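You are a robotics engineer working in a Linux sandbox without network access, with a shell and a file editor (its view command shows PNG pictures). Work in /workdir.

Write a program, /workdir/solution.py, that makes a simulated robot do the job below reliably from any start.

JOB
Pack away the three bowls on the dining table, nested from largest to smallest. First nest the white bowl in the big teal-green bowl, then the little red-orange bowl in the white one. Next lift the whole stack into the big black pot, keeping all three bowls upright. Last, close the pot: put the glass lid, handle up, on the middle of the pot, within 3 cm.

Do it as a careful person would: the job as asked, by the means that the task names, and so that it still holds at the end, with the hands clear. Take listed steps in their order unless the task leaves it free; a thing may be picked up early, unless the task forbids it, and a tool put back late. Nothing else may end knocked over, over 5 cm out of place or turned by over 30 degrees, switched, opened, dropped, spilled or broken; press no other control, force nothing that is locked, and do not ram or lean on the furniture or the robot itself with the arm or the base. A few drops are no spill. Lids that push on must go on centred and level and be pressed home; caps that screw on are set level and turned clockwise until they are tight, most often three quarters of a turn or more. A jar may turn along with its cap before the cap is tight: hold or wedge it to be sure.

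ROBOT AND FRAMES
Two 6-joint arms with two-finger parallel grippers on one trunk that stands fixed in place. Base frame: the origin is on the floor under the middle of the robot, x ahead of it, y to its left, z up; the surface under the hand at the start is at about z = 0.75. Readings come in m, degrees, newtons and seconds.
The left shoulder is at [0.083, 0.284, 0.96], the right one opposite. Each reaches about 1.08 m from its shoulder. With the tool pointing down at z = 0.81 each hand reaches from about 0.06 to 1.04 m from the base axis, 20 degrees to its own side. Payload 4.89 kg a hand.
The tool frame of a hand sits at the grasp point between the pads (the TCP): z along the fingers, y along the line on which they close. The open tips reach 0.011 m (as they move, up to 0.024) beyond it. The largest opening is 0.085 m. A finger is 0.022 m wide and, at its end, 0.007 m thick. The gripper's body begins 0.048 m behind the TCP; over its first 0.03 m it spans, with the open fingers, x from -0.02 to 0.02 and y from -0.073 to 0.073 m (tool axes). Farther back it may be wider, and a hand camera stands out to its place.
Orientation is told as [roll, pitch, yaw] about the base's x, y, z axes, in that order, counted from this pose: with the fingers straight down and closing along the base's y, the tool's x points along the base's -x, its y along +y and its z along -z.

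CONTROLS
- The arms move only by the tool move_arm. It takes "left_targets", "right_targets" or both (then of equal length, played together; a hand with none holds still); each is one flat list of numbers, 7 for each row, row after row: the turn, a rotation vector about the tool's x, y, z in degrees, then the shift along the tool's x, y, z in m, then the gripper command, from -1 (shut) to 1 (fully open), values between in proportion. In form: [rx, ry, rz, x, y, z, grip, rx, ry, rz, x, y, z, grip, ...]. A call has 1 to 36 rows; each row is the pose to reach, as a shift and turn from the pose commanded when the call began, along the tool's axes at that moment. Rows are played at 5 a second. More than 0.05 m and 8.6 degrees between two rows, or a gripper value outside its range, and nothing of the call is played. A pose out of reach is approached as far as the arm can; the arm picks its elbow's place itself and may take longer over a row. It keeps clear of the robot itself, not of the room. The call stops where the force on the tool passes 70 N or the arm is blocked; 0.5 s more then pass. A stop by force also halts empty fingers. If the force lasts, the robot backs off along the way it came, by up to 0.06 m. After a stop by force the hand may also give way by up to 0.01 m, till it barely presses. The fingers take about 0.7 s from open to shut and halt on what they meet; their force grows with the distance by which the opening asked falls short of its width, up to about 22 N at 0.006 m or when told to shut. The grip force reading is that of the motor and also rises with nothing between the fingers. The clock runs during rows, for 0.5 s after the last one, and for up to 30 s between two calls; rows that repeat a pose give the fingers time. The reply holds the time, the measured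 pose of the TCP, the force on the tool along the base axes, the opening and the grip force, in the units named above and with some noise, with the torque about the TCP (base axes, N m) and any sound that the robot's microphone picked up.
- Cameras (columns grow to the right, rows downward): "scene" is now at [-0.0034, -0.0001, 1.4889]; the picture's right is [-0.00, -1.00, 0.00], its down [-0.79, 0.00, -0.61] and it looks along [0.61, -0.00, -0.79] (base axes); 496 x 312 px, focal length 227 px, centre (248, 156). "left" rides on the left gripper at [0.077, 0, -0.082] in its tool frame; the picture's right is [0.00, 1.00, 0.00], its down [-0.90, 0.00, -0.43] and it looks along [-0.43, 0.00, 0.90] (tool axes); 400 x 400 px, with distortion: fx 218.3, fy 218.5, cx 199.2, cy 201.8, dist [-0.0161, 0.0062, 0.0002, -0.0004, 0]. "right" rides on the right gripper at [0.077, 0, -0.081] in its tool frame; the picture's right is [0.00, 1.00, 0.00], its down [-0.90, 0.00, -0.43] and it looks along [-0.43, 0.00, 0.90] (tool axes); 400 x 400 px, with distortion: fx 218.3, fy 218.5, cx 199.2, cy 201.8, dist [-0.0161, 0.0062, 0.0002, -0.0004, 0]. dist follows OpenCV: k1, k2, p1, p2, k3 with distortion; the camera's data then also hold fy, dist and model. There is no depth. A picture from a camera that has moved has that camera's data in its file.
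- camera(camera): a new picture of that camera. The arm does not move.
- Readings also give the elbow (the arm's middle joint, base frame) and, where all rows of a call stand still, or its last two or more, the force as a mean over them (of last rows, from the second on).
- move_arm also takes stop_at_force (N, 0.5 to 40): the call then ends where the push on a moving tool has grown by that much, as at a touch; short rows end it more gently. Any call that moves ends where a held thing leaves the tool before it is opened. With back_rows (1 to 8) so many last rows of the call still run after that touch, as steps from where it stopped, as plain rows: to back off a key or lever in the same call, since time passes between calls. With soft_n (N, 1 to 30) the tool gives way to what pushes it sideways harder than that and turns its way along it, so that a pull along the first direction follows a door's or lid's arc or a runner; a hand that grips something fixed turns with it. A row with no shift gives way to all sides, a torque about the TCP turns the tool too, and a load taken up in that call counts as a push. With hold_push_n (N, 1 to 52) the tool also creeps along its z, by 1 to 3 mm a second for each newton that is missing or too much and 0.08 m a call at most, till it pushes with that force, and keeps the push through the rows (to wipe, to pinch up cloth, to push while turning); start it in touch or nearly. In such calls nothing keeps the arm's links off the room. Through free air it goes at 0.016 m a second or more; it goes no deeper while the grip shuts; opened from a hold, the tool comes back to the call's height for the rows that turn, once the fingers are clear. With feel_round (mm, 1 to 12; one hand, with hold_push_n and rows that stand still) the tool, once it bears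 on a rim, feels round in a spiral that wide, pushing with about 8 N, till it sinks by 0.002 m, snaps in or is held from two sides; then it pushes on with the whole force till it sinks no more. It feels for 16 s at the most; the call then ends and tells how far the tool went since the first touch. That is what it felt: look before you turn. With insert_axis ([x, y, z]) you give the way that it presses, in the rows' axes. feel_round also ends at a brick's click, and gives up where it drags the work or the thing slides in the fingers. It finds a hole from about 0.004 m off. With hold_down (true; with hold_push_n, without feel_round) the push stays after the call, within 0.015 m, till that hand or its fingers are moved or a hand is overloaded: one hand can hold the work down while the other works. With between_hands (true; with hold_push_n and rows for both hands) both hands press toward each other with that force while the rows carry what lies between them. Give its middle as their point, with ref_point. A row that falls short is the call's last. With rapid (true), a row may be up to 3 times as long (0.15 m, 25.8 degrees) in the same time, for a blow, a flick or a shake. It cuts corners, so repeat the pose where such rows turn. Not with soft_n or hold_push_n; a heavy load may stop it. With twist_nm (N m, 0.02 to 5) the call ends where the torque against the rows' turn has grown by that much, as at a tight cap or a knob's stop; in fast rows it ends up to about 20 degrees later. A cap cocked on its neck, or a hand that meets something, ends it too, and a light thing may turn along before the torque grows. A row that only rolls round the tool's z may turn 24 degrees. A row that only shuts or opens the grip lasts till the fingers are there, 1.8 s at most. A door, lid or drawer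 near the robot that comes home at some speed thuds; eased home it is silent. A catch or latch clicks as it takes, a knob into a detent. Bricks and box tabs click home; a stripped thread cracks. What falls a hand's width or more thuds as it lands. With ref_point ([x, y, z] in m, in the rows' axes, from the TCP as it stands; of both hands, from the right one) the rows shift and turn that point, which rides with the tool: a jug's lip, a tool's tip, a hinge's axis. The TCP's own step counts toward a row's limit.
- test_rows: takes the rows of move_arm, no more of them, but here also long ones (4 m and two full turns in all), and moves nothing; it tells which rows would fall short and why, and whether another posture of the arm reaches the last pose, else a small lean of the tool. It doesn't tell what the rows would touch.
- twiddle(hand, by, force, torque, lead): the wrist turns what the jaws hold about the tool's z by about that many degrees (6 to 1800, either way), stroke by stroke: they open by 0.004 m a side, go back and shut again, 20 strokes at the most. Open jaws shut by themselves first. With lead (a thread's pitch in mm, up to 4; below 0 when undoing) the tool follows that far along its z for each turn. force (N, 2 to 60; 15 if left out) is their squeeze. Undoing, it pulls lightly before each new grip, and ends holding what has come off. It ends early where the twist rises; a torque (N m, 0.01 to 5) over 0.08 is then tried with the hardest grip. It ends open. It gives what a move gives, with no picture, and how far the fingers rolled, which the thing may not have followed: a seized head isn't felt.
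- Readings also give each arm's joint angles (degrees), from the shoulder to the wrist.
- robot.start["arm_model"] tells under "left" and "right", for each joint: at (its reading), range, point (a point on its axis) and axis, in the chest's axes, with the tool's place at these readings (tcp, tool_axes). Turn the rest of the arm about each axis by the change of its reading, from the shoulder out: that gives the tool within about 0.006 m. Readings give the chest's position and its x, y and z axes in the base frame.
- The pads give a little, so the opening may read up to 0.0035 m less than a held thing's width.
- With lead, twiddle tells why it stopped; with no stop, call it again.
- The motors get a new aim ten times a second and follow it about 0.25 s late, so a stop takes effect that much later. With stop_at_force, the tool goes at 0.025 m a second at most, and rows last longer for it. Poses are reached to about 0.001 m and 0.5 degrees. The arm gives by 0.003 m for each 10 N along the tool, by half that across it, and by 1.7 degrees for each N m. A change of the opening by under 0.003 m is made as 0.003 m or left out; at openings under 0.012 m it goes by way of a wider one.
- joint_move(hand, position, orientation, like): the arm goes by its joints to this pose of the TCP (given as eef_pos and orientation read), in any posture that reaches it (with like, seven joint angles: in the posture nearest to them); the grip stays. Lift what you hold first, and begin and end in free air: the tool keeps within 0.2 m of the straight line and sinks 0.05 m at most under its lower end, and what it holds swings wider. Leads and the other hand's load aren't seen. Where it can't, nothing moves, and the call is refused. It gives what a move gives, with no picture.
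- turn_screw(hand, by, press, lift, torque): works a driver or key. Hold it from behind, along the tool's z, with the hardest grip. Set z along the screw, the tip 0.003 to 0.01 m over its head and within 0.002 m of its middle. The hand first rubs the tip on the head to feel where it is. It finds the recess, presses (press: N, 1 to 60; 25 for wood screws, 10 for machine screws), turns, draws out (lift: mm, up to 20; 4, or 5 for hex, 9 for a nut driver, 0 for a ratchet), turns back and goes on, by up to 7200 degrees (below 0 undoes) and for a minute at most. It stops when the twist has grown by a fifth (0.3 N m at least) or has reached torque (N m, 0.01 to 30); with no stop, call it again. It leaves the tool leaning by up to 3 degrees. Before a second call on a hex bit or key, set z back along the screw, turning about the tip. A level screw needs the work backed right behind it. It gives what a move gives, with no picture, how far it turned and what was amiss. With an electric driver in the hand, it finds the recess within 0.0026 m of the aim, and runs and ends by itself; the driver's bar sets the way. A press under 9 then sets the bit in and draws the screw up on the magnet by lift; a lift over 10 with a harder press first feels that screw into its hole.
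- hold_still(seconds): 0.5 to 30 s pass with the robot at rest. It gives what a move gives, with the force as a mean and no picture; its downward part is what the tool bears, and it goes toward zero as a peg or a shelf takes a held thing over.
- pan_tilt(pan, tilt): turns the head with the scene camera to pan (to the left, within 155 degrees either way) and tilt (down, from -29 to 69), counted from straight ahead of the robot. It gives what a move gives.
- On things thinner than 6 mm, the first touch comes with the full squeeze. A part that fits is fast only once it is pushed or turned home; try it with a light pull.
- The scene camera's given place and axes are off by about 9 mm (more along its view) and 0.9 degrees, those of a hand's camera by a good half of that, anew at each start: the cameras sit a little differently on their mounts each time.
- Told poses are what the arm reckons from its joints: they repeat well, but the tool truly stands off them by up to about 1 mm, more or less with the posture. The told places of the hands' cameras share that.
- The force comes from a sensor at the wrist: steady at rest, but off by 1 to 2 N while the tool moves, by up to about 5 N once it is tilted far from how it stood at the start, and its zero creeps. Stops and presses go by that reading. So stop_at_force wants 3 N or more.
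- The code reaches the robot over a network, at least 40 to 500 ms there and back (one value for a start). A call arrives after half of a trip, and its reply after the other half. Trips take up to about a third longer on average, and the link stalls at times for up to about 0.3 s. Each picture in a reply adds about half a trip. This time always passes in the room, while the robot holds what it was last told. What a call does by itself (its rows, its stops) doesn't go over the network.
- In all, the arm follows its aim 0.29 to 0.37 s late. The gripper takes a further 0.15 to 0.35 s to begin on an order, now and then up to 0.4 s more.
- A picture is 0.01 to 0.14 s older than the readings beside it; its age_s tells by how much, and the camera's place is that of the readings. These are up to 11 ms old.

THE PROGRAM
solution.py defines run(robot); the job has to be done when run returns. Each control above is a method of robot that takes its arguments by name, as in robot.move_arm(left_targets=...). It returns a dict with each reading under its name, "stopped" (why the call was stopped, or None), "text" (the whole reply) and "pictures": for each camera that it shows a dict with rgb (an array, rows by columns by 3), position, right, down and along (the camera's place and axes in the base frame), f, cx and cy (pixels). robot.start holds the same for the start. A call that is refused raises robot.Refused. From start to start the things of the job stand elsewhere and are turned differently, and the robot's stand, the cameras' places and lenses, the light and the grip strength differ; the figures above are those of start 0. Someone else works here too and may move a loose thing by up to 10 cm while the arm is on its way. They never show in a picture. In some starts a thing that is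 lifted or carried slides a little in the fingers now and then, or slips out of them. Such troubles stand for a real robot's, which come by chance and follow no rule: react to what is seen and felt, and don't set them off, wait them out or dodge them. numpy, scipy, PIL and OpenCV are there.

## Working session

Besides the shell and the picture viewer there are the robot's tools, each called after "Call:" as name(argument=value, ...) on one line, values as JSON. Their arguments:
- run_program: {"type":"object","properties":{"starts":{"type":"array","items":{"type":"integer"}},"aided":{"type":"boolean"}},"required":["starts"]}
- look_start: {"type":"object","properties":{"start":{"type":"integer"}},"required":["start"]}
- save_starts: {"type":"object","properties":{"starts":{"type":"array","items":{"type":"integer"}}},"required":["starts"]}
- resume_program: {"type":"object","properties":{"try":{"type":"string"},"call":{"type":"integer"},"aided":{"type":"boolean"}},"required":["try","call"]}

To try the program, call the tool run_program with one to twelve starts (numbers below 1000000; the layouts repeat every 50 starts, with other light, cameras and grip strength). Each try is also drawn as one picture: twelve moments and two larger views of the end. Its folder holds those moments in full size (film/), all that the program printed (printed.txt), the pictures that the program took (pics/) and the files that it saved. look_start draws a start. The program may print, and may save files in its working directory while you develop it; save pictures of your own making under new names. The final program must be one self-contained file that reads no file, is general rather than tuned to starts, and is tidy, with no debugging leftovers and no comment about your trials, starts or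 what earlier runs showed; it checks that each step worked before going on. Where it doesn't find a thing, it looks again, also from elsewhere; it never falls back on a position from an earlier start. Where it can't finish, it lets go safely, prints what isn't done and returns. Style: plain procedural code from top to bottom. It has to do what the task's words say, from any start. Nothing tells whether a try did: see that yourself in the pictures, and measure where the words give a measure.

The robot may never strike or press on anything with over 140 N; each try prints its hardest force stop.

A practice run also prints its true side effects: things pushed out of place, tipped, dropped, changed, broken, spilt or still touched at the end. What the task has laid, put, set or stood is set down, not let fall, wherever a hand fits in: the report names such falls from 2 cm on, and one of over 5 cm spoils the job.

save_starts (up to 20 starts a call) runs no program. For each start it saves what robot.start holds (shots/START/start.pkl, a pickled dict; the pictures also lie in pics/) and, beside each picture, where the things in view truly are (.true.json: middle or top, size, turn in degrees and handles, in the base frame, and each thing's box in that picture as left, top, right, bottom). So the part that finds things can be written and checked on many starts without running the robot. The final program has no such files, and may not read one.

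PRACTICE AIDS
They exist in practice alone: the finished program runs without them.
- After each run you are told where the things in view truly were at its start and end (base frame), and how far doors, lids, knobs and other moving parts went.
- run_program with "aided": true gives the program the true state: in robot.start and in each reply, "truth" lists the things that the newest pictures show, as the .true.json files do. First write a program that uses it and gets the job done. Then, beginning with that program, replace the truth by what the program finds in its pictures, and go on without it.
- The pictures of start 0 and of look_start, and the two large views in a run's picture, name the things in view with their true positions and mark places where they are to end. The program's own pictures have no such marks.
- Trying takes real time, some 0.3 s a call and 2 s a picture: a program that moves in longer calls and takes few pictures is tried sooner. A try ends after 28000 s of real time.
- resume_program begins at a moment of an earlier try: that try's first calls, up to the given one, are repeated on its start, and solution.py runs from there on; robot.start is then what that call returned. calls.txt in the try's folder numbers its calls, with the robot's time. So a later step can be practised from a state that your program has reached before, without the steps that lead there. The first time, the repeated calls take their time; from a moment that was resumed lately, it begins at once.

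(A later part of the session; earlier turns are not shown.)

Call:
run_program(starts=[56,57,58,59,60,62], aided=true)

```text
start 56: the program ran to its end; ended at 295 s after 190 calls; force stops 0; side effects: bowl tipped; bowl was dropped, not set down; soup bowl was let fall 7 cm into its place; picture: runs/014_start56/film.png
truly, at the start (base frame, m): soup bowl middle [0.395, 0.343, 0.783], turned -176.0 degrees; snack bowl middle [0.358, 0.098, 0.796], turned -2.0 degrees; salsa bowl middle [0.56, 0.37, 0.772], turned 90.0 degrees; stock pot top [0.67, 0.08, 0.755], turned 90.0 degrees; pot lid middle [0.583, -0.28, 0.783], turned 89.0 degrees; stock pot middle [0.67, 0.08, 0.816], turned 90.0 degrees; domino middle [0.514, 0.409, 0.754], turned 160.0 degrees; domino middle [0.532, 0.461, 0.754], turned 137.0 degrees; domino middle [0.594, 0.46, 0.754], turned 152.0 degrees; domino middle [0.52, 0.511, 0.754], turned -176.0 degrees; domino middle [0.577, 0.51, 0.754], turned -118.0 degrees; domino middle [0.642, 0.493, 0.754], turned 164.0 degrees; domino middle [0.684, 0.462, 0.754], turned -129.0 degrees; domino middle [0.709, 0.404, 0.754], turned 158.0 degrees; domino middle [0.571, 0.581, 0.754], turned 157.0 degrees; domino middle [0.485, 0.597, 0.754], turned -26.0 degrees
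truly, at the end (base frame, m): soup bowl middle [0.379, 0.241, 0.809], turned -176.0 degrees; snack bowl middle [0.356, 0.095, 0.796], turned -1.0 degrees; salsa bowl middle [0.56, 0.37, 0.772], turned 90.0 degrees; stock pot top [0.67, 0.08, 0.755], turned 90.0 degrees; pot lid middle [0.583, -0.28, 0.783], turned 89.0 degrees; stock pot middle [0.67, 0.08, 0.816], turned 90.0 degrees; domino box middle [0.38, 0.6, 0.775], turned 94.0 degrees; domino middle [0.52, 0.511, 0.754], turned -176.0 degrees; domino middle [0.485, 0.597, 0.754], turned -26.0 degrees; domino middle [0.532, 0.461, 0.754], turned 137.0 degrees; domino middle [0.577, 0.51, 0.754], turned -118.0 degrees; domino middle [0.514, 0.409, 0.754], turned 160.0 degrees; domino middle [0.503, 0.641, 0.754], turned -84.0 degrees; domino middle [0.571, 0.581, 0.754], turned 157.0 degrees; domino middle [0.594, 0.46, 0.754], turned 152.0 degrees; domino middle [0.55, 0.644, 0.754], turned 123.0 degrees
truly, parts that move: remote cooler key slides from 0 (shut) to 2 (open) mm: -0 at the start, -0 to -0 on the way, -0 at the end; remote warmer key slides from 0 (shut) to 2 (open) mm: -0 at the start, -0 to -0 on the way, -0 at the end
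REL white h0.12 go0.20 to0.12 -> tilt58 foot0.705 slid0.03 to0.14
Stopped, because row 12 steps farther than a row can; nothing moved. Not done: nest the white bowl; nest the red bowl; lift the stack into the pot; put the lid on the pot.
clock 294.7 | t82 nest>set_in_bowl>lift>carry>carry: row 6 (left hand): the held thing left  z0.93/1.10 | t133 nest>take: row 16 (left hand): the force on the to z0.82/1.10 | t179 none:white@track | t237 none:white@track | REFUSED row 12 steps farther than a row can; nothing moved

start 57: the program ran to its end; ended at 491 s after 210 calls; force stops 0; side effects: bowl tipped; bowl was dropped, not set down; soup bowl was let fall 7 cm into its place; picture: runs/014_start57/film.png
truly, at the start (base frame, m): soup bowl middle [0.378, 0.178, 0.783], turned 165.0 degrees; snack bowl middle [0.44, -0.05, 0.796], turned 90.0 degrees; salsa bowl middle [0.61, 0.27, 0.772], turned 90.0 degrees; stock pot top [0.72, -0.02, 0.755], turned 90.0 degrees; pot lid middle [0.597, -0.382, 0.783], turned -71.0 degrees; stock pot middle [0.72, -0.02, 0.816], turned 90.0 degrees; domino middle [0.564, 0.309, 0.754], turned 160.0 degrees; domino middle [0.582, 0.361, 0.754], turned 137.0 degrees; domino middle [0.644, 0.36, 0.754], turned 152.0 degrees; domino middle [0.57, 0.411, 0.754], turned -176.0 degrees; domino middle [0.627, 0.41, 0.754], turned -118.0 degrees; domino middle [0.692, 0.393, 0.754], turned 164.0 degrees; domino middle [0.734, 0.362, 0.754], turned -129.0 degrees; domino middle [0.759, 0.304, 0.754], turned 158.0 degrees; domino middle [0.621, 0.481, 0.754], turned 157.0 degrees
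truly, at the end (base frame, m): soup bowl middle [0.399, 0.087, 0.81], turned 179.0 degrees; snack bowl middle [0.44, -0.051, 0.796], turned 90.0 degrees; salsa bowl middle [0.61, 0.27, 0.772], turned 90.0 degrees; pot lid middle [0.597, -0.382, 0.783], turned -71.0 degrees; stock pot middle [0.72, -0.02, 0.816], turned 90.0 degrees; domino box middle [0.43, 0.5, 0.775], turned 94.0 degrees; domino middle [0.535, 0.497, 0.754], turned -26.0 degrees; domino middle [0.553, 0.541, 0.754], turned -84.0 degrees; domino middle [0.6, 0.544, 0.754], turned 123.0 degrees; domino middle [0.57, 0.411, 0.754], turned -176.0 degrees; domino middle [0.621, 0.481, 0.754], turned 157.0 degrees; domino middle [0.582, 0.361, 0.754], turned 137.0 degrees; domino middle [0.627, 0.41, 0.754], turned -118.0 degrees; domino middle [0.664, 0.57, 0.754], turned -96.0 degrees; domino middle [0.684, 0.478, 0.754], turned 126.0 degrees; domino middle [0.564, 0.309, 0.754], turned 160.0 degrees
truly, parts that move: remote cooler key slides from 0 (shut) to 2 (open) mm: -0 at the start, -0 to -0 on the way, -0 at the end; remote warmer key slides from 0 (shut) to 2 (open) mm: -0 at the start, -0 to -0 on the way, -0 at the end; remote power key slides from 0 (shut) to 2 (open) mm: -0 at the start, -0 to -0 on the way, -0 at the end
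REL white h0.12 go0.12 to0.11 -> tilt67 foot0.700 slid0.03 to0.14
Stopped, because the white rim is nowhere to be seen. Not done: nest the white bowl; nest the red bowl; lift the stack into the pot; put the lid on the pot.
clock 491.3 | t90 none:white@spot_fallen | t106 none:white@spot_from_head | t109 none:white@spot_from_head | t117 none:white@spot_fallen | t133 none:white@spot_fallen | t148 none:white@spot_fallen | t178 none:white@spot_fallen | t235 none:white@track | t270 none:white@take | t330 none:white@spot_from_head | t332 none:white@spot_from_head | t335 none:white@spot_from_head | t339 none:white@spot_fallen | t355 none:white@spot_fallen | t384 none:white@spot_fallen | t427 none:white@spot_fallen | t479 none:white@spot_fallen

start 58: the program ran to its end; ended at 536 s after 309 calls; force stops 0; side effects: none; picture: runs/014_start58/film.png
truly, at the start (base frame, m): soup bowl middle [0.388, 0.237, 0.783], turned 159.0 degrees; snack bowl middle [0.428, -0.019, 0.796], turned 172.0 degrees; salsa bowl middle [0.61, 0.32, 0.772], turned 90.0 degrees; stock pot top [0.72, 0.03, 0.755], turned 90.0 degrees; pot lid middle [0.52, -0.28, 0.783], turned 90.0 degrees; stock pot middle [0.72, 0.03, 0.816], turned 90.0 degrees; domino middle [0.564, 0.359, 0.754], turned 160.0 degrees; domino middle [0.582, 0.411, 0.754], turned 137.0 degrees; domino middle [0.644, 0.41, 0.754], turned 152.0 degrees; domino middle [0.57, 0.461, 0.754], turned -176.0 degrees
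truly, at the end (base frame, m): soup bowl middle [0.719, 0.031, 0.794], turned -122.0 degrees; snack bowl middle [0.722, 0.028, 0.8], turned 167.0 degrees; salsa bowl middle [0.721, 0.03, 0.79], turned 80.0 degrees; pot lid middle [0.719, 0.028, 0.916], turned 34.0 degrees; stock pot middle [0.72, 0.03, 0.816], turned 90.0 degrees; domino box middle [0.43, 0.55, 0.775], turned 94.0 degrees; domino middle [0.535, 0.547, 0.754], turned -26.0 degrees; domino middle [0.553, 0.591, 0.754], turned -84.0 degrees; domino middle [0.57, 0.461, 0.754], turned -176.0 degrees; domino middle [0.6, 0.594, 0.754], turned 123.0 degrees; domino middle [0.582, 0.411, 0.754], turned 137.0 degrees; domino middle [0.621, 0.531, 0.754], turned 157.0 degrees; domino middle [0.627, 0.46, 0.754], turned -118.0 degrees; domino middle [0.561, 0.364, 0.754], turned 161.0 degrees; domino middle [0.644, 0.41, 0.754], turned 152.0 degrees; domino middle [0.533, 0.733, 0.754], turned -53.0 degrees
truly, parts that move: remote cooler key slides from 0 (shut) to 2 (open) mm: -0 at the start, -0 to -0 on the way, -0 at the end; remote warmer key slides from 0 (shut) to 2 (open) mm: -0 at the start, -0 to -0 on the way, -0 at the end; remote power key slides from 0 (shut) to 2 (open) mm: -0 at the start, -0 to -0 on the way, -0 at the end
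REL white h0.11 go0.16 to0.10 -> tilt0 foot0.750 slid0.07 to0.17
REL white h0.12 go0.05 to0.12 -> tilt26 foot0.727 slid0.04 to0.15
REL red h0.07 go0.06 to0.33 -> tilt0 foot0.750 slid0.02 to0.35
REL lid h0.16 go0.17 to0.20 -> tilt37 foot0.735 slid0.02 to0.23
REL lid h0.22 go0.06 to0.27 -> tilt0 foot0.750 slid0.00 to0.27
Done: the bowls are nested in the closed pot.
clock 535.8 | t413 MOVED lid 0.159 | t466 MOVED lid 0.085

start 59: the program ran to its end; ended at 575 s after 325 calls; force stops 0; side effects: none; picture: runs/014_start59/film.png
truly, at the start (base frame, m): soup bowl middle [0.376, 0.216, 0.783], turned -88.0 degrees; snack bowl middle [0.44, 0.0, 0.796], turned 90.0 degrees; salsa bowl middle [0.61, 0.32, 0.772], turned 90.0 degrees; stock pot top [0.72, 0.03, 0.755], turned 90.0 degrees; pot lid middle [0.47, -0.308, 0.783], turned 176.0 degrees; stock pot middle [0.72, 0.03, 0.816], turned 90.0 degrees; domino middle [0.644, 0.41, 0.754], turned 152.0 degrees; domino middle [0.692, 0.443, 0.754], turned 164.0 degrees; domino middle [0.627, 0.46, 0.754], turned -118.0 degrees; domino middle [0.734, 0.412, 0.754], turned -129.0 degrees; domino middle [0.582, 0.411, 0.754], turned 137.0 degrees; domino middle [0.57, 0.461, 0.754], turned -176.0 degrees; domino middle [0.684, 0.528, 0.754], turned 126.0 degrees; domino middle [0.621, 0.531, 0.754], turned 157.0 degrees; domino middle [0.564, 0.359, 0.754], turned 160.0 degrees; domino middle [0.759, 0.354, 0.754], turned 158.0 degrees
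truly, at the end (base frame, m): soup bowl middle [0.72, 0.027, 0.794], turned -47.0 degrees; snack bowl middle [0.721, 0.028, 0.8], turned 86.0 degrees; salsa bowl middle [0.721, 0.027, 0.79], turned 91.0 degrees; pot lid middle [0.722, 0.032, 0.916], turned -146.0 degrees; stock pot middle [0.72, 0.031, 0.816], turned 90.0 degrees; domino box middle [0.43, 0.55, 0.775], turned 94.0 degrees; domino middle [0.535, 0.547, 0.754], turned -26.0 degrees; domino middle [0.553, 0.591, 0.754], turned -84.0 degrees; domino middle [0.57, 0.461, 0.754], turned -176.0 degrees; domino middle [0.6, 0.594, 0.754], turned 123.0 degrees; domino middle [0.582, 0.411, 0.754], turned 137.0 degrees; domino middle [0.621, 0.531, 0.754], turned 157.0 degrees; domino middle [0.627, 0.46, 0.754], turned -118.0 degrees; domino middle [0.564, 0.359, 0.754], turned 160.0 degrees; domino middle [0.644, 0.41, 0.754], turned 152.0 degrees; domino middle [0.684, 0.528, 0.754], turned 126.0 degrees
truly, parts that move: remote cooler key slides from 0 (shut) to 2 (open) mm: -0 at the start, -0 to -0 on the way, -0 at the end; remote warmer key slides from 0 (shut) to 2 (open) mm: -0 at the start, -0 to -0 on the way, -0 at the end; remote power key slides from 0 (shut) to 2 (open) mm: -0 at the start, -0 to -0 on the way, -0 at the end
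REL white h0.11 go0.11 to0.11 -> tilt58 foot0.712 slid0.03 to0.14
REL white h0.13 go0.07 to0.13 -> tilt0 foot0.750 slid0.04 to0.16
REL red h0.08 go0.08 to0.29 -> tilt0 foot0.750 slid0.03 to0.32
REL lid h0.16 go0.26 to0.16 -> tilt0 foot0.750 slid0.09 to0.25
REL lid h0.16 go0.06 to0.18 -> tilt35 foot0.736 slid0.05 to0.23
Done: the bowls are nested in the closed pot.
clock 574.8 | t95 none:white@spot_fallen | t112 none:white@spot_from_head | t115 none:white@spot_from_head | t118 none:white@spot_from_head | t179 MOVED white 0.057 | t430 MOVED lid 0.177 | t500 MOVED lid 0.069

start 60: the program ran to its end; ended at 762 s after 416 calls; force stops 0; side effects: none; picture: runs/014_start60/film.png
truly, at the start (base frame, m): soup bowl middle [0.432, 0.29, 0.783], turned 165.0 degrees; snack bowl middle [0.515, 0.031, 0.796], turned 94.0 degrees; salsa bowl middle [0.66, 0.37, 0.772], turned 90.0 degrees; stock pot top [0.77, 0.08, 0.755], turned 90.0 degrees; pot lid middle [0.691, -0.28, 0.783], turned -176.0 degrees; stock pot middle [0.77, 0.08, 0.816], turned 90.0 degrees; domino middle [0.614, 0.409, 0.754], turned 160.0 degrees; domino middle [0.632, 0.461, 0.754], turned 137.0 degrees; domino middle [0.694, 0.46, 0.754], turned 152.0 degrees; domino middle [0.62, 0.511, 0.754], turned -176.0 degrees; domino middle [0.677, 0.51, 0.754], turned -118.0 degrees; domino middle [0.742, 0.493, 0.754], turned 164.0 degrees; domino middle [0.784, 0.462, 0.754], turned -129.0 degrees; domino middle [0.585, 0.597, 0.754], turned -26.0 degrees; domino middle [0.671, 0.581, 0.754], turned 157.0 degrees; domino box middle [0.48, 0.6, 0.775], turned 94.0 degrees
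truly, at the end (base frame, m): soup bowl middle [0.771, 0.08, 0.794], turned -126.0 degrees; snack bowl middle [0.77, 0.079, 0.8], turned 96.0 degrees; salsa bowl middle [0.774, 0.074, 0.79], turned 86.0 degrees; pot lid middle [0.768, 0.081, 0.916], turned -145.0 degrees; stock pot middle [0.77, 0.081, 0.816], turned 90.0 degrees; domino box middle [0.48, 0.6, 0.775], turned 94.0 degrees; domino middle [0.585, 0.597, 0.754], turned -26.0 degrees; domino middle [0.62, 0.511, 0.754], turned -176.0 degrees; domino middle [0.606, 0.44, 0.754], turned 161.0 degrees; domino middle [0.632, 0.461, 0.754], turned 137.0 degrees; domino middle [0.603, 0.641, 0.754], turned -84.0 degrees; domino middle [0.677, 0.51, 0.754], turned -118.0 degrees; domino middle [0.671, 0.581, 0.754], turned 157.0 degrees; domino middle [0.65, 0.644, 0.754], turned 123.0 degrees; domino middle [0.694, 0.46, 0.754], turned 152.0 degrees
truly, parts that move: remote cooler key slides from 0 (shut) to 2 (open) mm: -0 at the start, -0 to -0 on the way, -0 at the end; remote warmer key slides from 0 (shut) to 2 (open) mm: -0 at the start, -0 to -0 on the way, -0 at the end; remote power key slides from 0 (shut) to 2 (open) mm: -0 at the start, -0 to -0 on the way, -0 at the end
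REL white h0.11 go0.14 to0.14 -> tilt20 foot0.727 slid0.02 to0.16
REL white h0.12 go0.05 to0.15 -> tilt17 foot0.732 slid0.01 to0.16
REL red h0.11 go0.06 to0.31 -> tilt0 foot0.750 slid0.03 to0.34
REL lid h0.16 go0.19 to0.18 -> tilt30 foot0.727 slid0.10 to0.29
REL lid h0.16 go0.12 to0.16 -> tilt0 foot0.750 slid0.13 to0.29
Done: the bowls are nested in the closed pot.
clock 761.5 | t120 nest>set_in_bowl>lift>carry>carry: row 1 (left hand): the held thing left  z0.85/1.10 | t161 nest>set_in_bowl>lift>carry>carry: row 6 (left hand): the held thing left  z0.94/1.10 | t166 MOVED white 0.022 | t298 MOVED red 0.033 | t463 MOVED lid 0.109 | t520 close>set_on_pot>lift>carry>carry: row 5 (right hand): the held thing left z1.10/0.89 | t527 MOVED lid 0.059 | t571 MOVED lid 0.055 | t628 close>set_on_pot>lift>carry>carry: row 5 (right hand): the held thing left z1.10/0.84 | t663 close>set_on_pot>lift>carry>carry: row 6 (right hand): the held thing left z1.10/0.95 | t698 close>set_on_pot>lift>carry>carry: row 5 (right hand): the held thing left z1.10/0.84

start 62: the program ran to its end; ended at 658 s after 344 calls; force stops 0; side effects: none; picture: runs/014_start62/film.png
truly, at the start (base frame, m): soup bowl middle [0.378, 0.316, 0.783], turned -5.0 degrees; snack bowl middle [0.418, 0.044, 0.796], turned -95.0 degrees; salsa bowl middle [0.61, 0.37, 0.772], turned 90.0 degrees; stock pot top [0.72, 0.08, 0.755], turned 90.0 degrees; pot lid middle [0.614, -0.275, 0.783], turned -4.0 degrees; stock pot middle [0.72, 0.08, 0.816], turned 90.0 degrees; domino middle [0.564, 0.409, 0.754], turned 160.0 degrees; domino middle [0.582, 0.461, 0.754], turned 137.0 degrees
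truly, at the end (base frame, m): soup bowl middle [0.72, 0.09, 0.794], turned 11.0 degrees; snack bowl middle [0.72, 0.078, 0.8], turned -97.0 degrees; salsa bowl middle [0.719, 0.09, 0.79], turned 88.0 degrees; stock pot top [0.72, 0.08, 0.755], turned 90.0 degrees; pot lid middle [0.721, 0.079, 0.916], turned 37.0 degrees; stock pot middle [0.72, 0.08, 0.816], turned 90.0 degrees; domino box middle [0.43, 0.6, 0.775], turned 94.0 degrees; domino middle [0.57, 0.511, 0.754], turned -176.0 degrees; domino middle [0.553, 0.43, 0.754], turned 169.0 degrees; domino middle [0.582, 0.461, 0.754], turned 137.0 degrees; domino middle [0.627, 0.51, 0.754], turned -118.0 degrees; domino middle [0.621, 0.581, 0.754], turned 157.0 degrees; domino middle [0.644, 0.46, 0.754], turned 152.0 degrees; domino middle [0.684, 0.578, 0.754], turned 126.0 degrees; domino middle [0.692, 0.493, 0.754], turned 164.0 degrees
truly, parts that move: remote cooler key slides from 0 (shut) to 2 (open) mm: -0 at the start, -0 to -0 on the way, -0 at the end; remote warmer key slides from 0 (shut) to 2 (open) mm: -0 at the start, -0 to -0 on the way, -0 at the end; remote power key slides from 0 (shut) to 2 (open) mm: -0 at the start, -0 to -0 on the way, -0 at the end
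REL white h0.11 go0.17 to0.11 -> tilt58 foot0.712 slid0.03 to0.14
REL white h0.13 go0.09 to0.10 -> tilt57 foot0.727 slid0.04 to0.14
REL red h0.06 go0.04 to0.34 -> tilt0 foot0.750 slid0.02 to0.35
REL lid h0.16 go0.22 to0.12 -> tilt0 foot0.882 slid0.00 to0.12
REL lid h0.16 go0.01 to0.11 -> tilt0 foot0.882 slid0.00 to0.11
Done: the bowls are nested in the closed pot.
clock 657.8 | t110 none:white@spot_fallen | t127 none:white@spot_from_head | t130 none:white@spot_from_head | t133 none:white@spot_from_head | t188 none:white@track | t202 MOVED white 0.061 | t233 none:white@track | t498 MOVED lid 0.080
```

```bash
cd /workdir; cat dev/build.sh; wc -l dev/core.py; sed -n 1,330p dev/core.py
```

```text
#!/bin/sh
cd /workdir; if [ "$1" = final ]; then cp dev/core.py solution.py; else cat dev/core.py dev/harness.py > solution.py; fi; python3 -c "import ast;ast.parse(open('solution.py').read())"; python3 -m pyflakes dev/core.py 2>/dev/null; wc -l solution.py
934 dev/core.py
"""Nests three bowls, lifts the stack into the pot and closes the pot with its lid.

Every thing is found by its round rim. The left hand moves the single bowls, both
hands lift the stack by opposite sides of its rim, and the right hand moves the lid.

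A rim's pose is (x, y, z, tilt about x, tilt about y) in metres and radians.
A hand's pose is (x, y, z, roll, pitch, yaw) in metres and degrees.
"""

import cv2
import numpy as np
from scipy.ndimage import map_coordinates
from scipy.optimize import least_squares
from scipy.signal import fftconvolve
from scipy.spatial.transform import Rotation

UP = np.array([0.0, 0.0, 1.0])
TABLE = 0.75

# Each rim: its radius, its height over the thing's foot, and half its thickness.
RIMS = {
    "teal": (0.103, 0.0894, 0.002),
    "white": (0.0731, 0.0633, 0.002),
    "red": (0.0478, 0.0415, 0.002),
    "pot": (0.1275, 0.134, 0.0035),
    "lid": (0.1254, 0.0038, 0.0036),
}
BOWLS = ("teal", "white", "red")
WALL_SLOPE = 14.0
BOWL_FLOOR = 0.007
POT_FLOOR = 0.005
POT_HEIGHT = 0.132

HANDS = ("left", "right")
SIDE = {"left": 1, "right": -1}
ARM_BASE = {"left": np.array([0.06, 0.42, 0.0]), "right": np.array([0.06, -0.42, 0.0])}
PARKED = {"left": np.array([0.45, 0.52, 1.1, 0, 0, 0]), "right": np.array([0.45, -0.52, 1.1, 0, 0, 0])}
WIDE = 0.085
FINGER_TIP = 0.024
CLEAR_HEIGHT = 0.93
VIEW_HEIGHT = {"teal": 1.0, "white": 0.95, "red": 0.93, "pot": 1.07, "lid": 1.05}

# How far a rim's height and tilt may be off what is expected.
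KNOWN = (0.001, 0.005)
LOOSE = (0.008, 0.05)
FREE = (0.012, 0.2)
ATTEMPTS = 10

link = {}
readings = {}
opening = {"left": WIDE, "right": WIDE}
attitude = {}
mount = {"left": np.zeros(6), "right": np.zeros(6), "scene": np.zeros(6)}
place = {}
load = {}
fallen = set()


# ---------------------------------------------------------------- geometry

def turn(vector):
    return Rotation.from_rotvec(vector).as_matrix()


def bearing(degrees):
    return np.array([np.cos(np.radians(degrees)), np.sin(np.radians(degrees)), 0.0])


def heading(vector):
    return np.degrees(np.arctan2(vector[1], vector[0]))


def way(start, goal):
    """The level vector from one pose to another."""
    return np.r_[goal[:2] - start[:2], 0.0]


def distance(start, goal):
    return np.linalg.norm(way(start, goal))


def moved(pose, offset):
    return np.r_[pose[:3] + offset, pose[3:]]


def tool_axes(angles):
    return Rotation.from_euler("xyz", angles, degrees=True).as_matrix() * [-1, 1, -1]


def tool_pose(tips, axes):
    """The hand's pose that has these axes and its shut fingertips at this point."""
    return np.r_[tips - FINGER_TIP * axes[:, 2], Rotation.from_matrix(axes * [-1, 1, -1]).as_euler("xyz", degrees=True)]


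def rim_axes(pose):
    return turn([pose[3], pose[4], 0])


def tilt(pose):
    return np.degrees(np.hypot(pose[3], pose[4]))


def standing(name, point, height=0.0):
    """The rim's pose when the thing stands upright at this point, so high over the table."""
    return np.array([point[0], point[1], TABLE + height + RIMS[name][1], 0.0, 0.0])


def foot_height(name):
    return place[name][2] - RIMS[name][1] - TABLE


def ring_points(name, pose, angles):
    """Points on the rim's middle line, and the outward direction at each."""
    outward = np.c_[np.cos(angles), np.sin(angles), 0 * angles] @ rim_axes(pose).T
    return pose[:3] + RIMS[name][0] * outward, outward


# ---------------------------------------------------------------- moving the hands

def tool(hand):
    return np.r_[readings[hand + "_eef_pos"], readings[hand + "_orientation"]]


def holds(hand):
    return opening[hand] == 0 and readings[hand + "_width"] > 0.0015


def targets(paths):
    """The rows for each hand's path; a path begins with the pose that the hand has."""
    arguments = {}
    for hand, (start, *poses) in paths.items():
        axes, rows = tool_axes(start[3:]), []
        for pose in poses:
            spin = Rotation.from_matrix(axes.T @ tool_axes(pose[3:])).as_rotvec(degrees=True)
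            rows += [*spin, *(pose[:3] - start[:3]) @ axes, 2 * opening[hand] / WIDE - 1]
        arguments[hand + "_targets"] = [float(value) for value in rows]
    return arguments


def in_reach(routes):
    paths = {hand: [tool(hand), *route] for hand, route in routes.items()}
    return "every row is in reach" in link["robot"].test_rows(**targets(paths))["text"]


def follow(lines, step, **options):
    """Takes each hand along its straight line. False if the move was stopped."""
    count = max(max(np.linalg.norm((goal - start)[:3]) / step, np.linalg.norm((goal - start)[3:]) / 7.5)
                for start, goal in lines.values())
    count = int(np.clip(np.ceil(count), 1, 35))
    paths = {hand: [*np.linspace(start, goal, count + 1), goal] for hand, (start, goal) in lines.items()}
    readings.update(link["robot"].move_arm(**targets(paths), **options))
    attitude.update({hand: goal[3:] for hand, (_, goal) in lines.items()})
    return not readings["stopped"]


def move(goals, step=0.04, **options):
    return follow({hand: (tool(hand), goal) for hand, goal in goals.items()}, step, **options)


def shift(hands, offset, step, angles=None, **options):
    """Moves the hands all alike, so that they don't strain what they hold between them."""
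    lines = {hand: (np.r_[0, 0, 0, attitude[hand]], np.r_[offset, attitude[hand] if angles is None else angles])
             for hand in hands}
    return follow(lines, step, **options)


def travel(goals):
    """Takes empty hands up, across and down to their goals."""
    tops = {hand: np.r_[goal[:2], max(goal[2], CLEAR_HEIGHT), goal[3:]] for hand, goal in goals.items()}
    low = {hand: moved(tool(hand), (top[2] - tool(hand)[2]) * UP)
           for hand, top in tops.items() if tool(hand)[2] < top[2] - 0.02}
    if low:
        move(low)
    move(tops)
    if any(goal[2] < CLEAR_HEIGHT for goal in goals.values()):
        move(goals, 0.004, stop_at_force=8)


def park(hands):
    goals = {hand: PARKED[hand] for hand in hands if not holds(hand) and distance(tool(hand), PARKED[hand]) > 0.02}
    if goals:
        travel(goals)


def grip(hands, width):
    opening.update({hand: width for hand in hands})
    readings.update(link["robot"].move_arm(**targets({hand: [tool(hand)] * 2 for hand in hands})))


# ---------------------------------------------------------------- pictures

def project(view, points, correction=None):
    """Pixels and depths of base-frame points."""
    fix = mount[view["camera"]] if correction is None else correction
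    local = ((points - view["position"]) @ view["axes"] - fix[:3]) @ turn(fix[3:])
    depth = local[..., 2]
    flat = np.clip(local[..., :2] / np.maximum(depth, 1e-3)[..., None], -3, 3)
    x, y = flat[..., 0], flat[..., 1]
    k1, k2, p1, p2, k3 = view["dist"]
    r2 = x * x + y * y
    gain = 1 + r2 * (k1 + r2 * (k2 + r2 * k3))
    u = x * gain + 2 * p1 * x * y + p2 * (r2 + 2 * x * x)
    v = y * gain + 2 * p2 * x * y + p1 * (r2 + 2 * y * y)
    return np.stack([u, v], -1) * view["focal"] + view["centre"], depth


def gripper_blocks(hand):
    """Corner points of convex blocks that together cover a gripper."""
    pose, half = tool(hand), max(readings[hand + "_width"], 0) / 2
    tip = FINGER_TIP - 0.013 * (2 * half / WIDE) ** 2.5
    blocks = [[(x, y, z) for x in (-0.02, 0.02) for y in (-0.04, 0.04) for z in (-0.07, -0.048)]]
    for side in (-1, 1):
        finger = [(half, tip), (half + 0.013, tip), (half, tip - 0.045), (half + 0.013, tip - 0.045)]
        knuckle = [(half, tip - 0.044), (half + 0.03, tip - 0.044), (0.005, -0.07), (0.075, -0.07)]
        blocks.append([(x, side * y, z) for x in (-0.012, 0.012) for y, z in finger])
        blocks.append([(x, side * y, z) for x in (-0.02, 0.02) for y, z in knuckle])
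    return [pose[:3] + np.array(block) @ tool_axes(pose[3:]).T for block in blocks]


def blanked(view, blocks):
    """The view without what these convex blocks hide."""
    hidden = np.zeros(view["clear"].shape, np.uint8)
    for block in blocks:
        pixels, depth = project(view, block)
        if depth.min() > 0.005:
            cv2.fillConvexPoly(hidden, cv2.convexHull(pixels.astype(np.int32)), 1)
    return {**view, "clear": view["clear"] * (1 - cv2.dilate(hidden, np.ones((7, 7), np.uint8)))}


def without(views, name):
    """The views without the parts that this thing covers."""
    rim, outward = ring_points(name, place[name], np.linspace(0, 2 * np.pi, 36))
    radius, height, tube = RIMS[name]
    belly = rim - 0.25 * radius * outward - 0.7 * height * rim_axes(place[name])[:, 2]
    return [blanked(view, [np.vstack([rim + tube * outward, belly])]) for view in views]


def make_view(camera, picture):
    rgb = cv2.GaussianBlur(picture["rgb"].astype(np.float32), (0, 0), 0.7)
    view = {
        "camera": camera,
        "rgb": rgb,
        "light": cv2.GaussianBlur(rgb.mean(2), (0, 0), 8) + 30,
        "clear": np.pad(np.ones((rgb.shape[0] - 8, rgb.shape[1] - 8), np.float32), 4),
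        "position": np.array(picture["position"], float),
        "axes": np.array([picture["right"], picture["down"], picture["along"]], float).T,
        "focal": np.array([picture["f"], picture.get("fy", picture["f"])], float),
        "centre": np.array([picture["cx"], picture["cy"]], float),
        "dist": picture.get("dist", np.zeros(5)),
    }
    return blanked(view, gripper_blocks("left") + gripper_blocks("right"))


def photograph(cameras):
    return [make_view(camera, link["robot"].camera(camera=camera)["pictures"][camera]) for camera in cameras]


def sample(image, pixels):
    return map_coordinates(image, [pixels[..., 1], pixels[..., 0]], order=1, mode="constant")


def shade(view, name):
    """An image that is high on this thing's rim and low beside it."""
    r, g, b = np.moveaxis(view["rgb"], 2, 0)
    return {"teal": g - r, "red": r - g}.get(name, view["rgb"].min(2)) / view["light"]


def tint(view, name):
    """An image that is 1 where the colour suits the inside of this thing."""
    r, g, b = np.moveaxis(view["rgb"], 2, 0) + 5
    top = view["rgb"].max(2)
    spread = top - view["rgb"].min(2) - 5
    return {
        "teal": (g > 1.2 * r) & (g > 0.95 * b),
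        "white": (spread < 0.3 * top) & (top > 70),
        "red": (r > 1.7 * g) & (g > 0.95 * b),
        "pot": top < 70,
        "lid": (spread < 0.36 * top) & (top > 45),
    }[name].astype(np.float32)


# ---------------------------------------------------------------- fitting rims

def rim_sides(name):
    """The edges of a rim that show well: 1 is the outer one, -1 the inner one."""
    return (1,) if name in BOWLS else (1, -1)


def search(views, name, pose, span):
    """Likely places of the rim in the plane of this pose: a score, the pose and its share of fitting colour."""
    radius, _, tube = RIMS[name]
    cell = max(0.002, span / 150)
    axes = rim_axes(pose)
    reach, ring = int(span / cell), int((radius + 0.012) / cell)
    steps = np.arange(-reach - ring, reach + ring + 1) * cell
    plane = pose[:3] + steps[:, None, None] * axes[:, 0] + steps[None, :, None] * axes[:, 1]
    kx, ky = np.mgrid[-ring:ring + 1, -ring:ring + 1] * cell
    kr = np.hypot(kx, ky) + 1e-9
    inside = ((kr > 0.6 * radius) & (kr < 0.95 * radius)).astype(float)
    edges, colour, seen = 0, 0, 1e-3
    for view in views:
        pixels, depth = project(view, plane)
        clear = sample(view["clear"], pixels) * (depth > 0.02)
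        dv, du = [sample(slope, pixels) for slope in np.gradient(shade(view, name))]
        gx, gy = [du * step[..., 0] + dv * step[..., 1] for step in np.gradient(pixels, axis=(0, 1))]
        strength = du ** 2 + dv ** 2
        weight = clear * strength / (strength + 0.04 ** 2) / (np.hypot(gx, gy) + 1e-9)
        pixel = np.linalg.norm(view["position"] - pose[:3]) / view["focal"][0]
        half = tube if name in BOWLS else max(tube, cell, pixel)
        for side in rim_sides(name):
            band = np.exp(-0.5 * ((kr - radius - side * half) / cell) ** 2)
            band *= side / band.sum() / len(rim_sides(name))
            edges = edges + (fftconvolve(gx * weight, band * kx / kr, "valid")
                             + fftconvolve(gy * weight, band * ky / kr, "valid"))
        colour = colour + fftconvolve(sample(tint(view, name), pixels) * clear, inside, "valid")
        seen = seen + fftconvolve(clear, inside, "valid")
    colour = np.clip(colour / seen, 0, 1)
    score = edges * (0.2 + 0.8 * colour)
    if name == "lid":
        # Only the grey glass tells the lid from the open pot.
        score *= colour > 0.7
    least, apart, places = max(0.02, 0.4 * score.max()), int(0.6 * radius / cell), []
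    while len(places) < 4 and score.max() > least:
        i, j = np.unravel_index(score.argmax(), score.shape)
        places.append((score[i, j], np.r_[plane[i + ring, j + ring], pose[3:]], colour[i, j]))
        score[max(0, i - apart):i + apart + 1, max(0, j - apart):j + apart + 1] = 0
    return places


def find_edges(view, name, pose, window):
```

```bash
cd /workdir; sed -n 330,660p dev/core.py
```

```text
def find_edges(view, name, pose, window):
    """The rim's edges within so many pixels of this pose's outline, and how many should show.

    Each edge is a row: angle on the rim, pixel, outward normal, side, and the
    scale that allows for wider edges close to the camera.
    """
    angles = np.linspace(0, 2 * np.pi, 120, endpoint=False)
    each = np.arange(len(angles))
    points, outward = ring_points(name, pose, angles)
    pixels, depth = project(view, points)
    usable, depth = depth > 0.02, np.maximum(depth, 0.02)
    tangent = project(view, ring_points(name, pose, angles + 0.01)[0])[0] - pixels
    tangent /= np.linalg.norm(tangent, axis=1, keepdims=True) + 1e-9
    normal = tangent[:, ::-1] * [1, -1]
    normal *= np.sign(np.sum(normal * (project(view, points + 0.002 * outward)[0] - pixels), 1))[:, None]
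    if name in BOWLS:
        # Where the outer wall shows, the bowl's outline isn't its rim.
        wall = outward - np.tan(np.radians(WALL_SLOPE)) * rim_axes(pose)[:, 2]
        usable &= np.sum(wall * (view["position"] - points), 1) < 0.02 * depth
    scale = np.clip(0.2 / depth, 1, 3)[:, None]
    offsets = np.arange(-window - 1, window + 1.25, 0.5)
    image, found, expected = shade(view, name), [], 0
    for side in rim_sides(name):
        base = pixels + normal * (side * RIMS[name][2] * view["focal"][0] / depth)[:, None]
        line = base[:, None] + offsets[None, :, None] * (scale * normal)[:, None]
        strips = [sample(image, line + along * (scale * tangent)[:, None]) for along in (-1, 0, 1)]
        profile = sum(strips) / 3
        slope = side * (profile[:, :-2] - profile[:, 2:]) * (sample(view["clear"], line[:, 1:-1]) > 0.5)
        best = np.clip((slope * (1 - 0.4 * (offsets[1:-1] / window) ** 2)).argmax(1), 1, slope.shape[1] - 2)
        a, b, c = (slope[each, best + k] for k in (-1, 0, 1))
        offset = offsets[best + 1] + 0.25 * (a - c) / np.minimum(a - 2 * b + c, -1e-9)
        sideways = np.abs(strips[2] - strips[0])[each, best + 1] / 2
        shown = usable & (sample(view["clear"], base) > 0.5)
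        good = shown & (b > 0.015) & (b >= a) & (b >= c) & (sideways < 0.4 * b)
        found.append(np.c_[angles, base + offset[:, None] * scale * normal, normal, side + 0 * angles, scale][good])
        expected += shown.sum()
    return np.vstack(found), expected


def misfit(view, name, pose, edges, correction=None):
    """Distances in pixels from the found edges to the outline of the rim at this pose."""
    pixels, depth = project(view, ring_points(name, pose, edges[:, 0])[0], correction)
    thickness = edges[:, 5] * RIMS[name][2] * view["focal"][0] / np.maximum(depth, 0.02)
    return (np.sum((edges[:, 1:3] - pixels) * edges[:, 3:5], 1) - thickness) / edges[:, 6]


def refine(views, name, pose, expected, slack):
    """Fits a pose to the rim's edges. Returns it with a score of up to 0.5 for how much fits."""
    start, spread = np.r_[pose[:2], expected[2:]], np.array([0.05, 0.05, slack[0], slack[1], slack[1]])

    def errors(trial):
        return np.concatenate([misfit(view, name, trial, edges) for view, (edges, _) in zip(views, found)])

    def cost(trial, scale):
        error = errors(trial)
        return np.r_[np.sign(error) * scale * np.sqrt(np.log1p((error / scale) ** 2)), 2 * (trial - start) / spread]

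    for window in (7, 4, 2.5):
        found = [find_edges(view, name, pose, window) for view in views]
        pose = least_squares(cost, pose, x_scale=[0.002, 0.002, 0.002, 0.02, 0.02], max_nfev=12, args=(window / 4,)).x
    fitting = np.sum(np.abs(errors(pose)) < 1.2)
    share = fitting / max(1, sum(count for _, count in found))
    return pose, share * min(0.5, fitting / 120 / len(rim_sides(name)))


def spot(views, name, guesses, span, slack, least):
    """The rim's best pose within span of these guesses, or None if none scores enough."""
    rises = (0,) if slack == KNOWN else (-slack[0], 0, slack[0])
    places = [(*found, guess) for guess in guesses for rise in rises
              for found in search(views, name, moved(guess, rise * UP), span)]
    best = None
    for _, start, colour, guess in sorted(places, key=lambda found: -found[0])[:16]:
        pose, score = refine(views, name, start, guess, slack)
        score *= 0.3 + 0.7 * colour
        if score > least and distance(pose, guess) < 1.5 * span:
            best, least = pose, score
    return best


def track(views, name, span, slack=KNOWN):
    """Updates a thing's place from close views that show part of its rim. False if they don't."""
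    pose = spot(views, name, [place[name]], span, slack, 0.06)
    if pose is not None:
        place[name] = pose
    return pose is not None


def handle_heading(view, pose):
    """The direction of the lid's handle in degrees, from 0 to 180."""
    reach = np.r_[[-0.037] * 4, np.linspace(-0.03, 0.03, 15), [0.037] * 4]
    height = np.r_[np.linspace(0.028, 0.046, 4), [0.056] * 15, np.linspace(0.046, 0.028, 4)]
    headings = np.arange(0, 180, 1.5)
    arches = np.array([np.outer(reach, bearing(angle)) + np.outer(height, UP) for angle in headings])
    pixels, depth = project(view, pose[:3] + arches @ rim_axes(pose).T)
    normal = np.gradient(pixels, axis=1)[..., ::-1] * [1, -1]
    normal /= np.linalg.norm(normal, axis=2, keepdims=True) + 1e-9
    slopes = [np.gradient(view["rgb"][..., channel] / view["light"]) for channel in (0, 2)]
    score = 0
    for side in (-1, 1):
        contrast = 0
        for half in (0.006, 0.0075, 0.009):
            edge = pixels + normal * (side * half * view["focal"][0] / depth)[..., None]
            across = sum(np.abs(sample(du, edge) * normal[..., 0] + sample(dv, edge) * normal[..., 1])
                         for dv, du in slopes)
            contrast = np.maximum(contrast, across * sample(view["clear"], edge))
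        score = score + np.mean(contrast / (contrast + 0.08), 1)
    return headings[score.argmax()]


# ---------------------------------------------------------------- finding things

def levels(name, point):
    """The poses in which a thing may stand at this point."""
    return [standing(name, point, height) for height in ((0, POT_HEIGHT) if name == "lid" else (0,))]


def resting_poses(name, point):
    """The poses, upright or leaning on something, in which a fallen thing may lie at this point."""
    poses = levels(name, point)
    for lean in (0.3, 0.6):
        height = poses[0][2] + RIMS[name][0] * (np.sin(lean) if name == "lid" else 0.13)
        poses += [np.r_[point[:2], height, lean * bearing(angle)[:2]] for angle in range(0, 360, 45)]
    return poses


def spot_fallen(views, name, point):
    """The pose of a thing that may lean in any direction, from two views."""
    rough = [found for pose in resting_poses(name, point) for found in search(views[:1], name, pose, 0.16)]
    points = []
    for _, pose, _ in sorted(rough, key=lambda found: -found[0]):
        if len(points) < 3 and all(distance(pose, other) > 0.03 for other in points):
            points.append(pose)
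    return spot(views, name, [pose for other in points for pose in resting_poses(name, other)], 0.03, FREE, 0.18)


def spot_from_head(view, name):
    return spot([view], name, levels(name, (0.6, 0.0)), 0.6, (0.01, 0.02), 0.18)


def likely_places(name):
    """Where to look: the last known place, what the head sees, and then all over the table."""
    if name in place:
        yield place[name]
    park(HANDS)
    for pan in (0, 25, -25):
        readings.update(link["robot"].pan_tilt(pan=pan, tilt=52))
        pose = spot_from_head(photograph(["scene"])[0], name)
        if pose is not None:
            yield pose
    for x, y in ((0.42, 0.3), (0.42, 0.0), (0.42, -0.3), (0.7, -0.3), (0.7, 0.0), (0.7, 0.3)):
        yield np.array([x, y])


def overhead(hand, name, point):
    """A pose within the arm's reach from which the hand's camera looks down on this point."""
    out = way(ARM_BASE[hand], point)
    position = ARM_BASE[hand] + np.clip(np.linalg.norm(out), 0.32, 0.78) * bearing(heading(out))
    return np.r_[position[:2], VIEW_HEIGHT[name], 0, 0, heading(out)]


def look_down(name, hand, point):
    """A thing's pose, or None, as a hand's camera sees it from over this point, and the view."""
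    above = overhead(hand, name, point)
    travel({hand: above})
    view = photograph([hand])[0]
    if name not in fallen:
        return spot([view], name, levels(name, point), 0.18, LOOSE, 0.16), view
    move({hand: moved(above, 0.08 * SIDE[hand] * bearing(above[5] + 90) + 0.03 * UP)})
    return spot_fallen([view, *photograph([hand])], name, point), view


def find(name, hand):
    """Looks down on a thing with a hand's camera, searching for it if need be. Returns the view."""
    park([other for other in HANDS if other != hand])
    opening[hand] = WIDE
    for guess in likely_places(name):
        for _ in range(3):
            pose, view = look_down(name, hand, guess)
            if pose is None:
                break
            if distance(pose, guess) < 0.05:
                place[name] = pose
                return view
            guess = pose
    raise RuntimeError(f"the {name} rim is nowhere to be seen")


def fit_mount(views, name, poses):
    """How a hand's camera truly sits, from views of one still rim, and the worst view's misfit."""
    edges = [find_edges(view, name, pose, 2.5)[0] for view, pose in zip(views, poses)]
    spread = np.r_[[0.004] * 3, [0.008] * 3]

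    def errors(trial):
        return [misfit(view, name, standing(name, trial[6:]), found, trial[:6]) for view, found in zip(views, edges)]

    trial = np.r_[mount[views[0]["camera"]], np.mean(poses, 0)[:2]]
    for loss in ("linear", "cauchy"):
        trial = least_squares(lambda x: np.concatenate([*errors(x), x[:6] / spread]), trial,
                              x_scale=0.003, loss=loss, f_scale=1.5).x
    return trial[:6], max(np.median(np.abs(error)) for error in errors(trial))


def calibrate(hand, name):
    """Measures how a hand's camera sits by looking at one thing from several sides."""
    for _ in range(3):
        find(name, hand)
        middle, views, poses = overhead(hand, name, place[name]), [], []
        for yaw, sideways, rise in ((-80, 0.05, 0.03), (80, -0.05, 0.03), (0, 0.06, -0.02), (0, -0.06, -0.02)):
            move({hand: middle + np.r_[sideways * bearing(middle[5] + yaw + 90) + rise * UP, 0, 0, yaw]})
            view = photograph([hand])[0]
            pose = spot([view], name, [standing(name, place[name])], 0.04, LOOSE, 0.1)
            if pose is not None:
                views.append(view)
                poses.append(pose)
        if len(views) == 4:
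            correction, error = fit_mount(views, name, poses)
            if error < 0.8:
                mount[hand] = correction
                return
    raise RuntimeError(f"the {hand} camera's views don't agree")


def nested(name):
    """True if the bowls down to this one sit squarely in each other."""
    view = find("teal", "left")
    for outer, inner in zip(BOWLS, BOWLS[1:BOWLS.index(name) + 1]):
        rest = moved(place[outer], (RIMS[inner][1] + BOWL_FLOOR - RIMS[outer][1]) * rim_axes(place[outer])[:, 2])
        pose = spot([view], inner, [rest], 0.04, LOOSE, 0.12)
        if pose is None:
            return False
        place[inner] = pose
        if distance(pose, rest) > 0.025 or abs(pose[2] - rest[2]) > 0.012 or tilt(pose - rest) > 12:
            return False
    return True


# ---------------------------------------------------------------- handling things

def holders():
    return [hand for hand in load["hands"] if holds(hand)]


def secure():
    return holders() == load["hands"]


def take(name, grasp, width, wary):
    """Closes the fingers on a thing. grasp gives the hands' poses for a pose of its rim.

    False if it has moved, if something is in the way or if the fingers come up empty.
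    A wary approach also gives up when the close views don't show the thing.
    """
    before, goals = place[name], grasp(place[name])
    hands = list(goals)
    load.update(name=name, hands=hands, origin=before, angles=goals[hands[0]][3:])
    opening.update({hand: width for hand in hands})
    travel({hand: moved(goal, -0.06 * tool_axes(goal[3:])[:, 2]) for hand, goal in goals.items()})
    seen = track(photograph(hands), name, 0.12)
    if distance(before, place[name]) > 0.01 or (wary and not seen):
        return False
    goals = grasp(place[name])
    move(goals, 0.004, stop_at_force=5)
    if any(np.linalg.norm((tool(hand) - goals[hand])[:3]) > 0.004 for hand in hands):
        return False
    if wary and name in BOWLS and spot(photograph(hands), name, [place[name]], 0.006, KNOWN, 0.06) is None:
        return False
    grip(hands, 0)
    return secure()


def carry(offset, step=0.025, angles=None, **options):
    """Moves the load and its known place. False once it has left the fingers."""
    name, hands = load["name"], load["hands"]
    before = np.mean([tool(hand) for hand in hands], 0)
    shift(hands, offset, step, angles, **options)
    after = np.mean([tool(hand) for hand in hands], 0)
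    spin = tool_axes(after[3:]) @ tool_axes(before[3:]).T
    normal = spin @ rim_axes(place[name])[:, 2]
    place[name] = np.r_[after[:3] + spin @ (place[name][:3] - before[:3]), np.arcsin([-normal[1], normal[0]])]
    return secure()


def lift(height, onward=0):
    """Raises the load, and moves it onward, until its lowest point is so high over the table."""
    name = load["name"]
    if not carry(0.025 * rim_axes(place[name])[:, 2], 0.008):
        return False
    if name in BOWLS:
        track(photograph(load["hands"]), name, 0.025, LOOSE)
    droop = (0.5 if name in BOWLS else 1) * RIMS[name][0] * np.sin(np.radians(tilt(place[name])))
    return carry(max(0, height + droop - foot_height(name)) * UP + onward, 0.02)


def line_up(target, offset, cameras, tolerance):
    """Brings the load over its target, going by pictures of both."""
    name, hands = load["name"], load["hands"]
    for step in range(6):
        gap = way(place[name], place[target]) + offset
        if step > 0 and np.linalg.norm(gap) < tolerance:
            return True
        if not in_reach({hand: [moved(tool(hand), gap)] for hand in hands}) or not carry(gap):
            return False
        views = photograph(cameras)
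        if len(hands) == 1:
            track(views, name, 0.025, LOOSE)
        if not track(without(views, name) if name in BOWLS else views, target, 0.13):
            return False
    return False


def lower(height):
    """Lowers the load until it touches something. Returns how far it then is over this height."""
    name = load["name"]
    while holders() and foot_height(name) > height - 0.012:
        before, holding = foot_height(name), holders()
        carry(-min(0.1, before - height + 0.015) * UP, 0.003, stop_at_force=4.5)
        if holders() == holding and (readings["stopped"] or foot_height(name) > before - 0.002):
            break
    return foot_height(name) - height


def let_go(play):
    """Opens the fingers by so much and draws the hands back."""
    name, hands = load["name"], load["hands"]
    if any(opening[hand] == 0 for hand in hands):
        fallen.discard(name)
        if not secure() or tilt(place[name]) > 12:
            fallen.update(BOWLS if name == "teal" else [name])
        grip(hands, max(readings[hand + "_width"] for hand in hands) + play)
    shift(hands, -0.06 * tool_axes(attitude[hands[0]])[:, 2], 0.015)
    load.clear()
```

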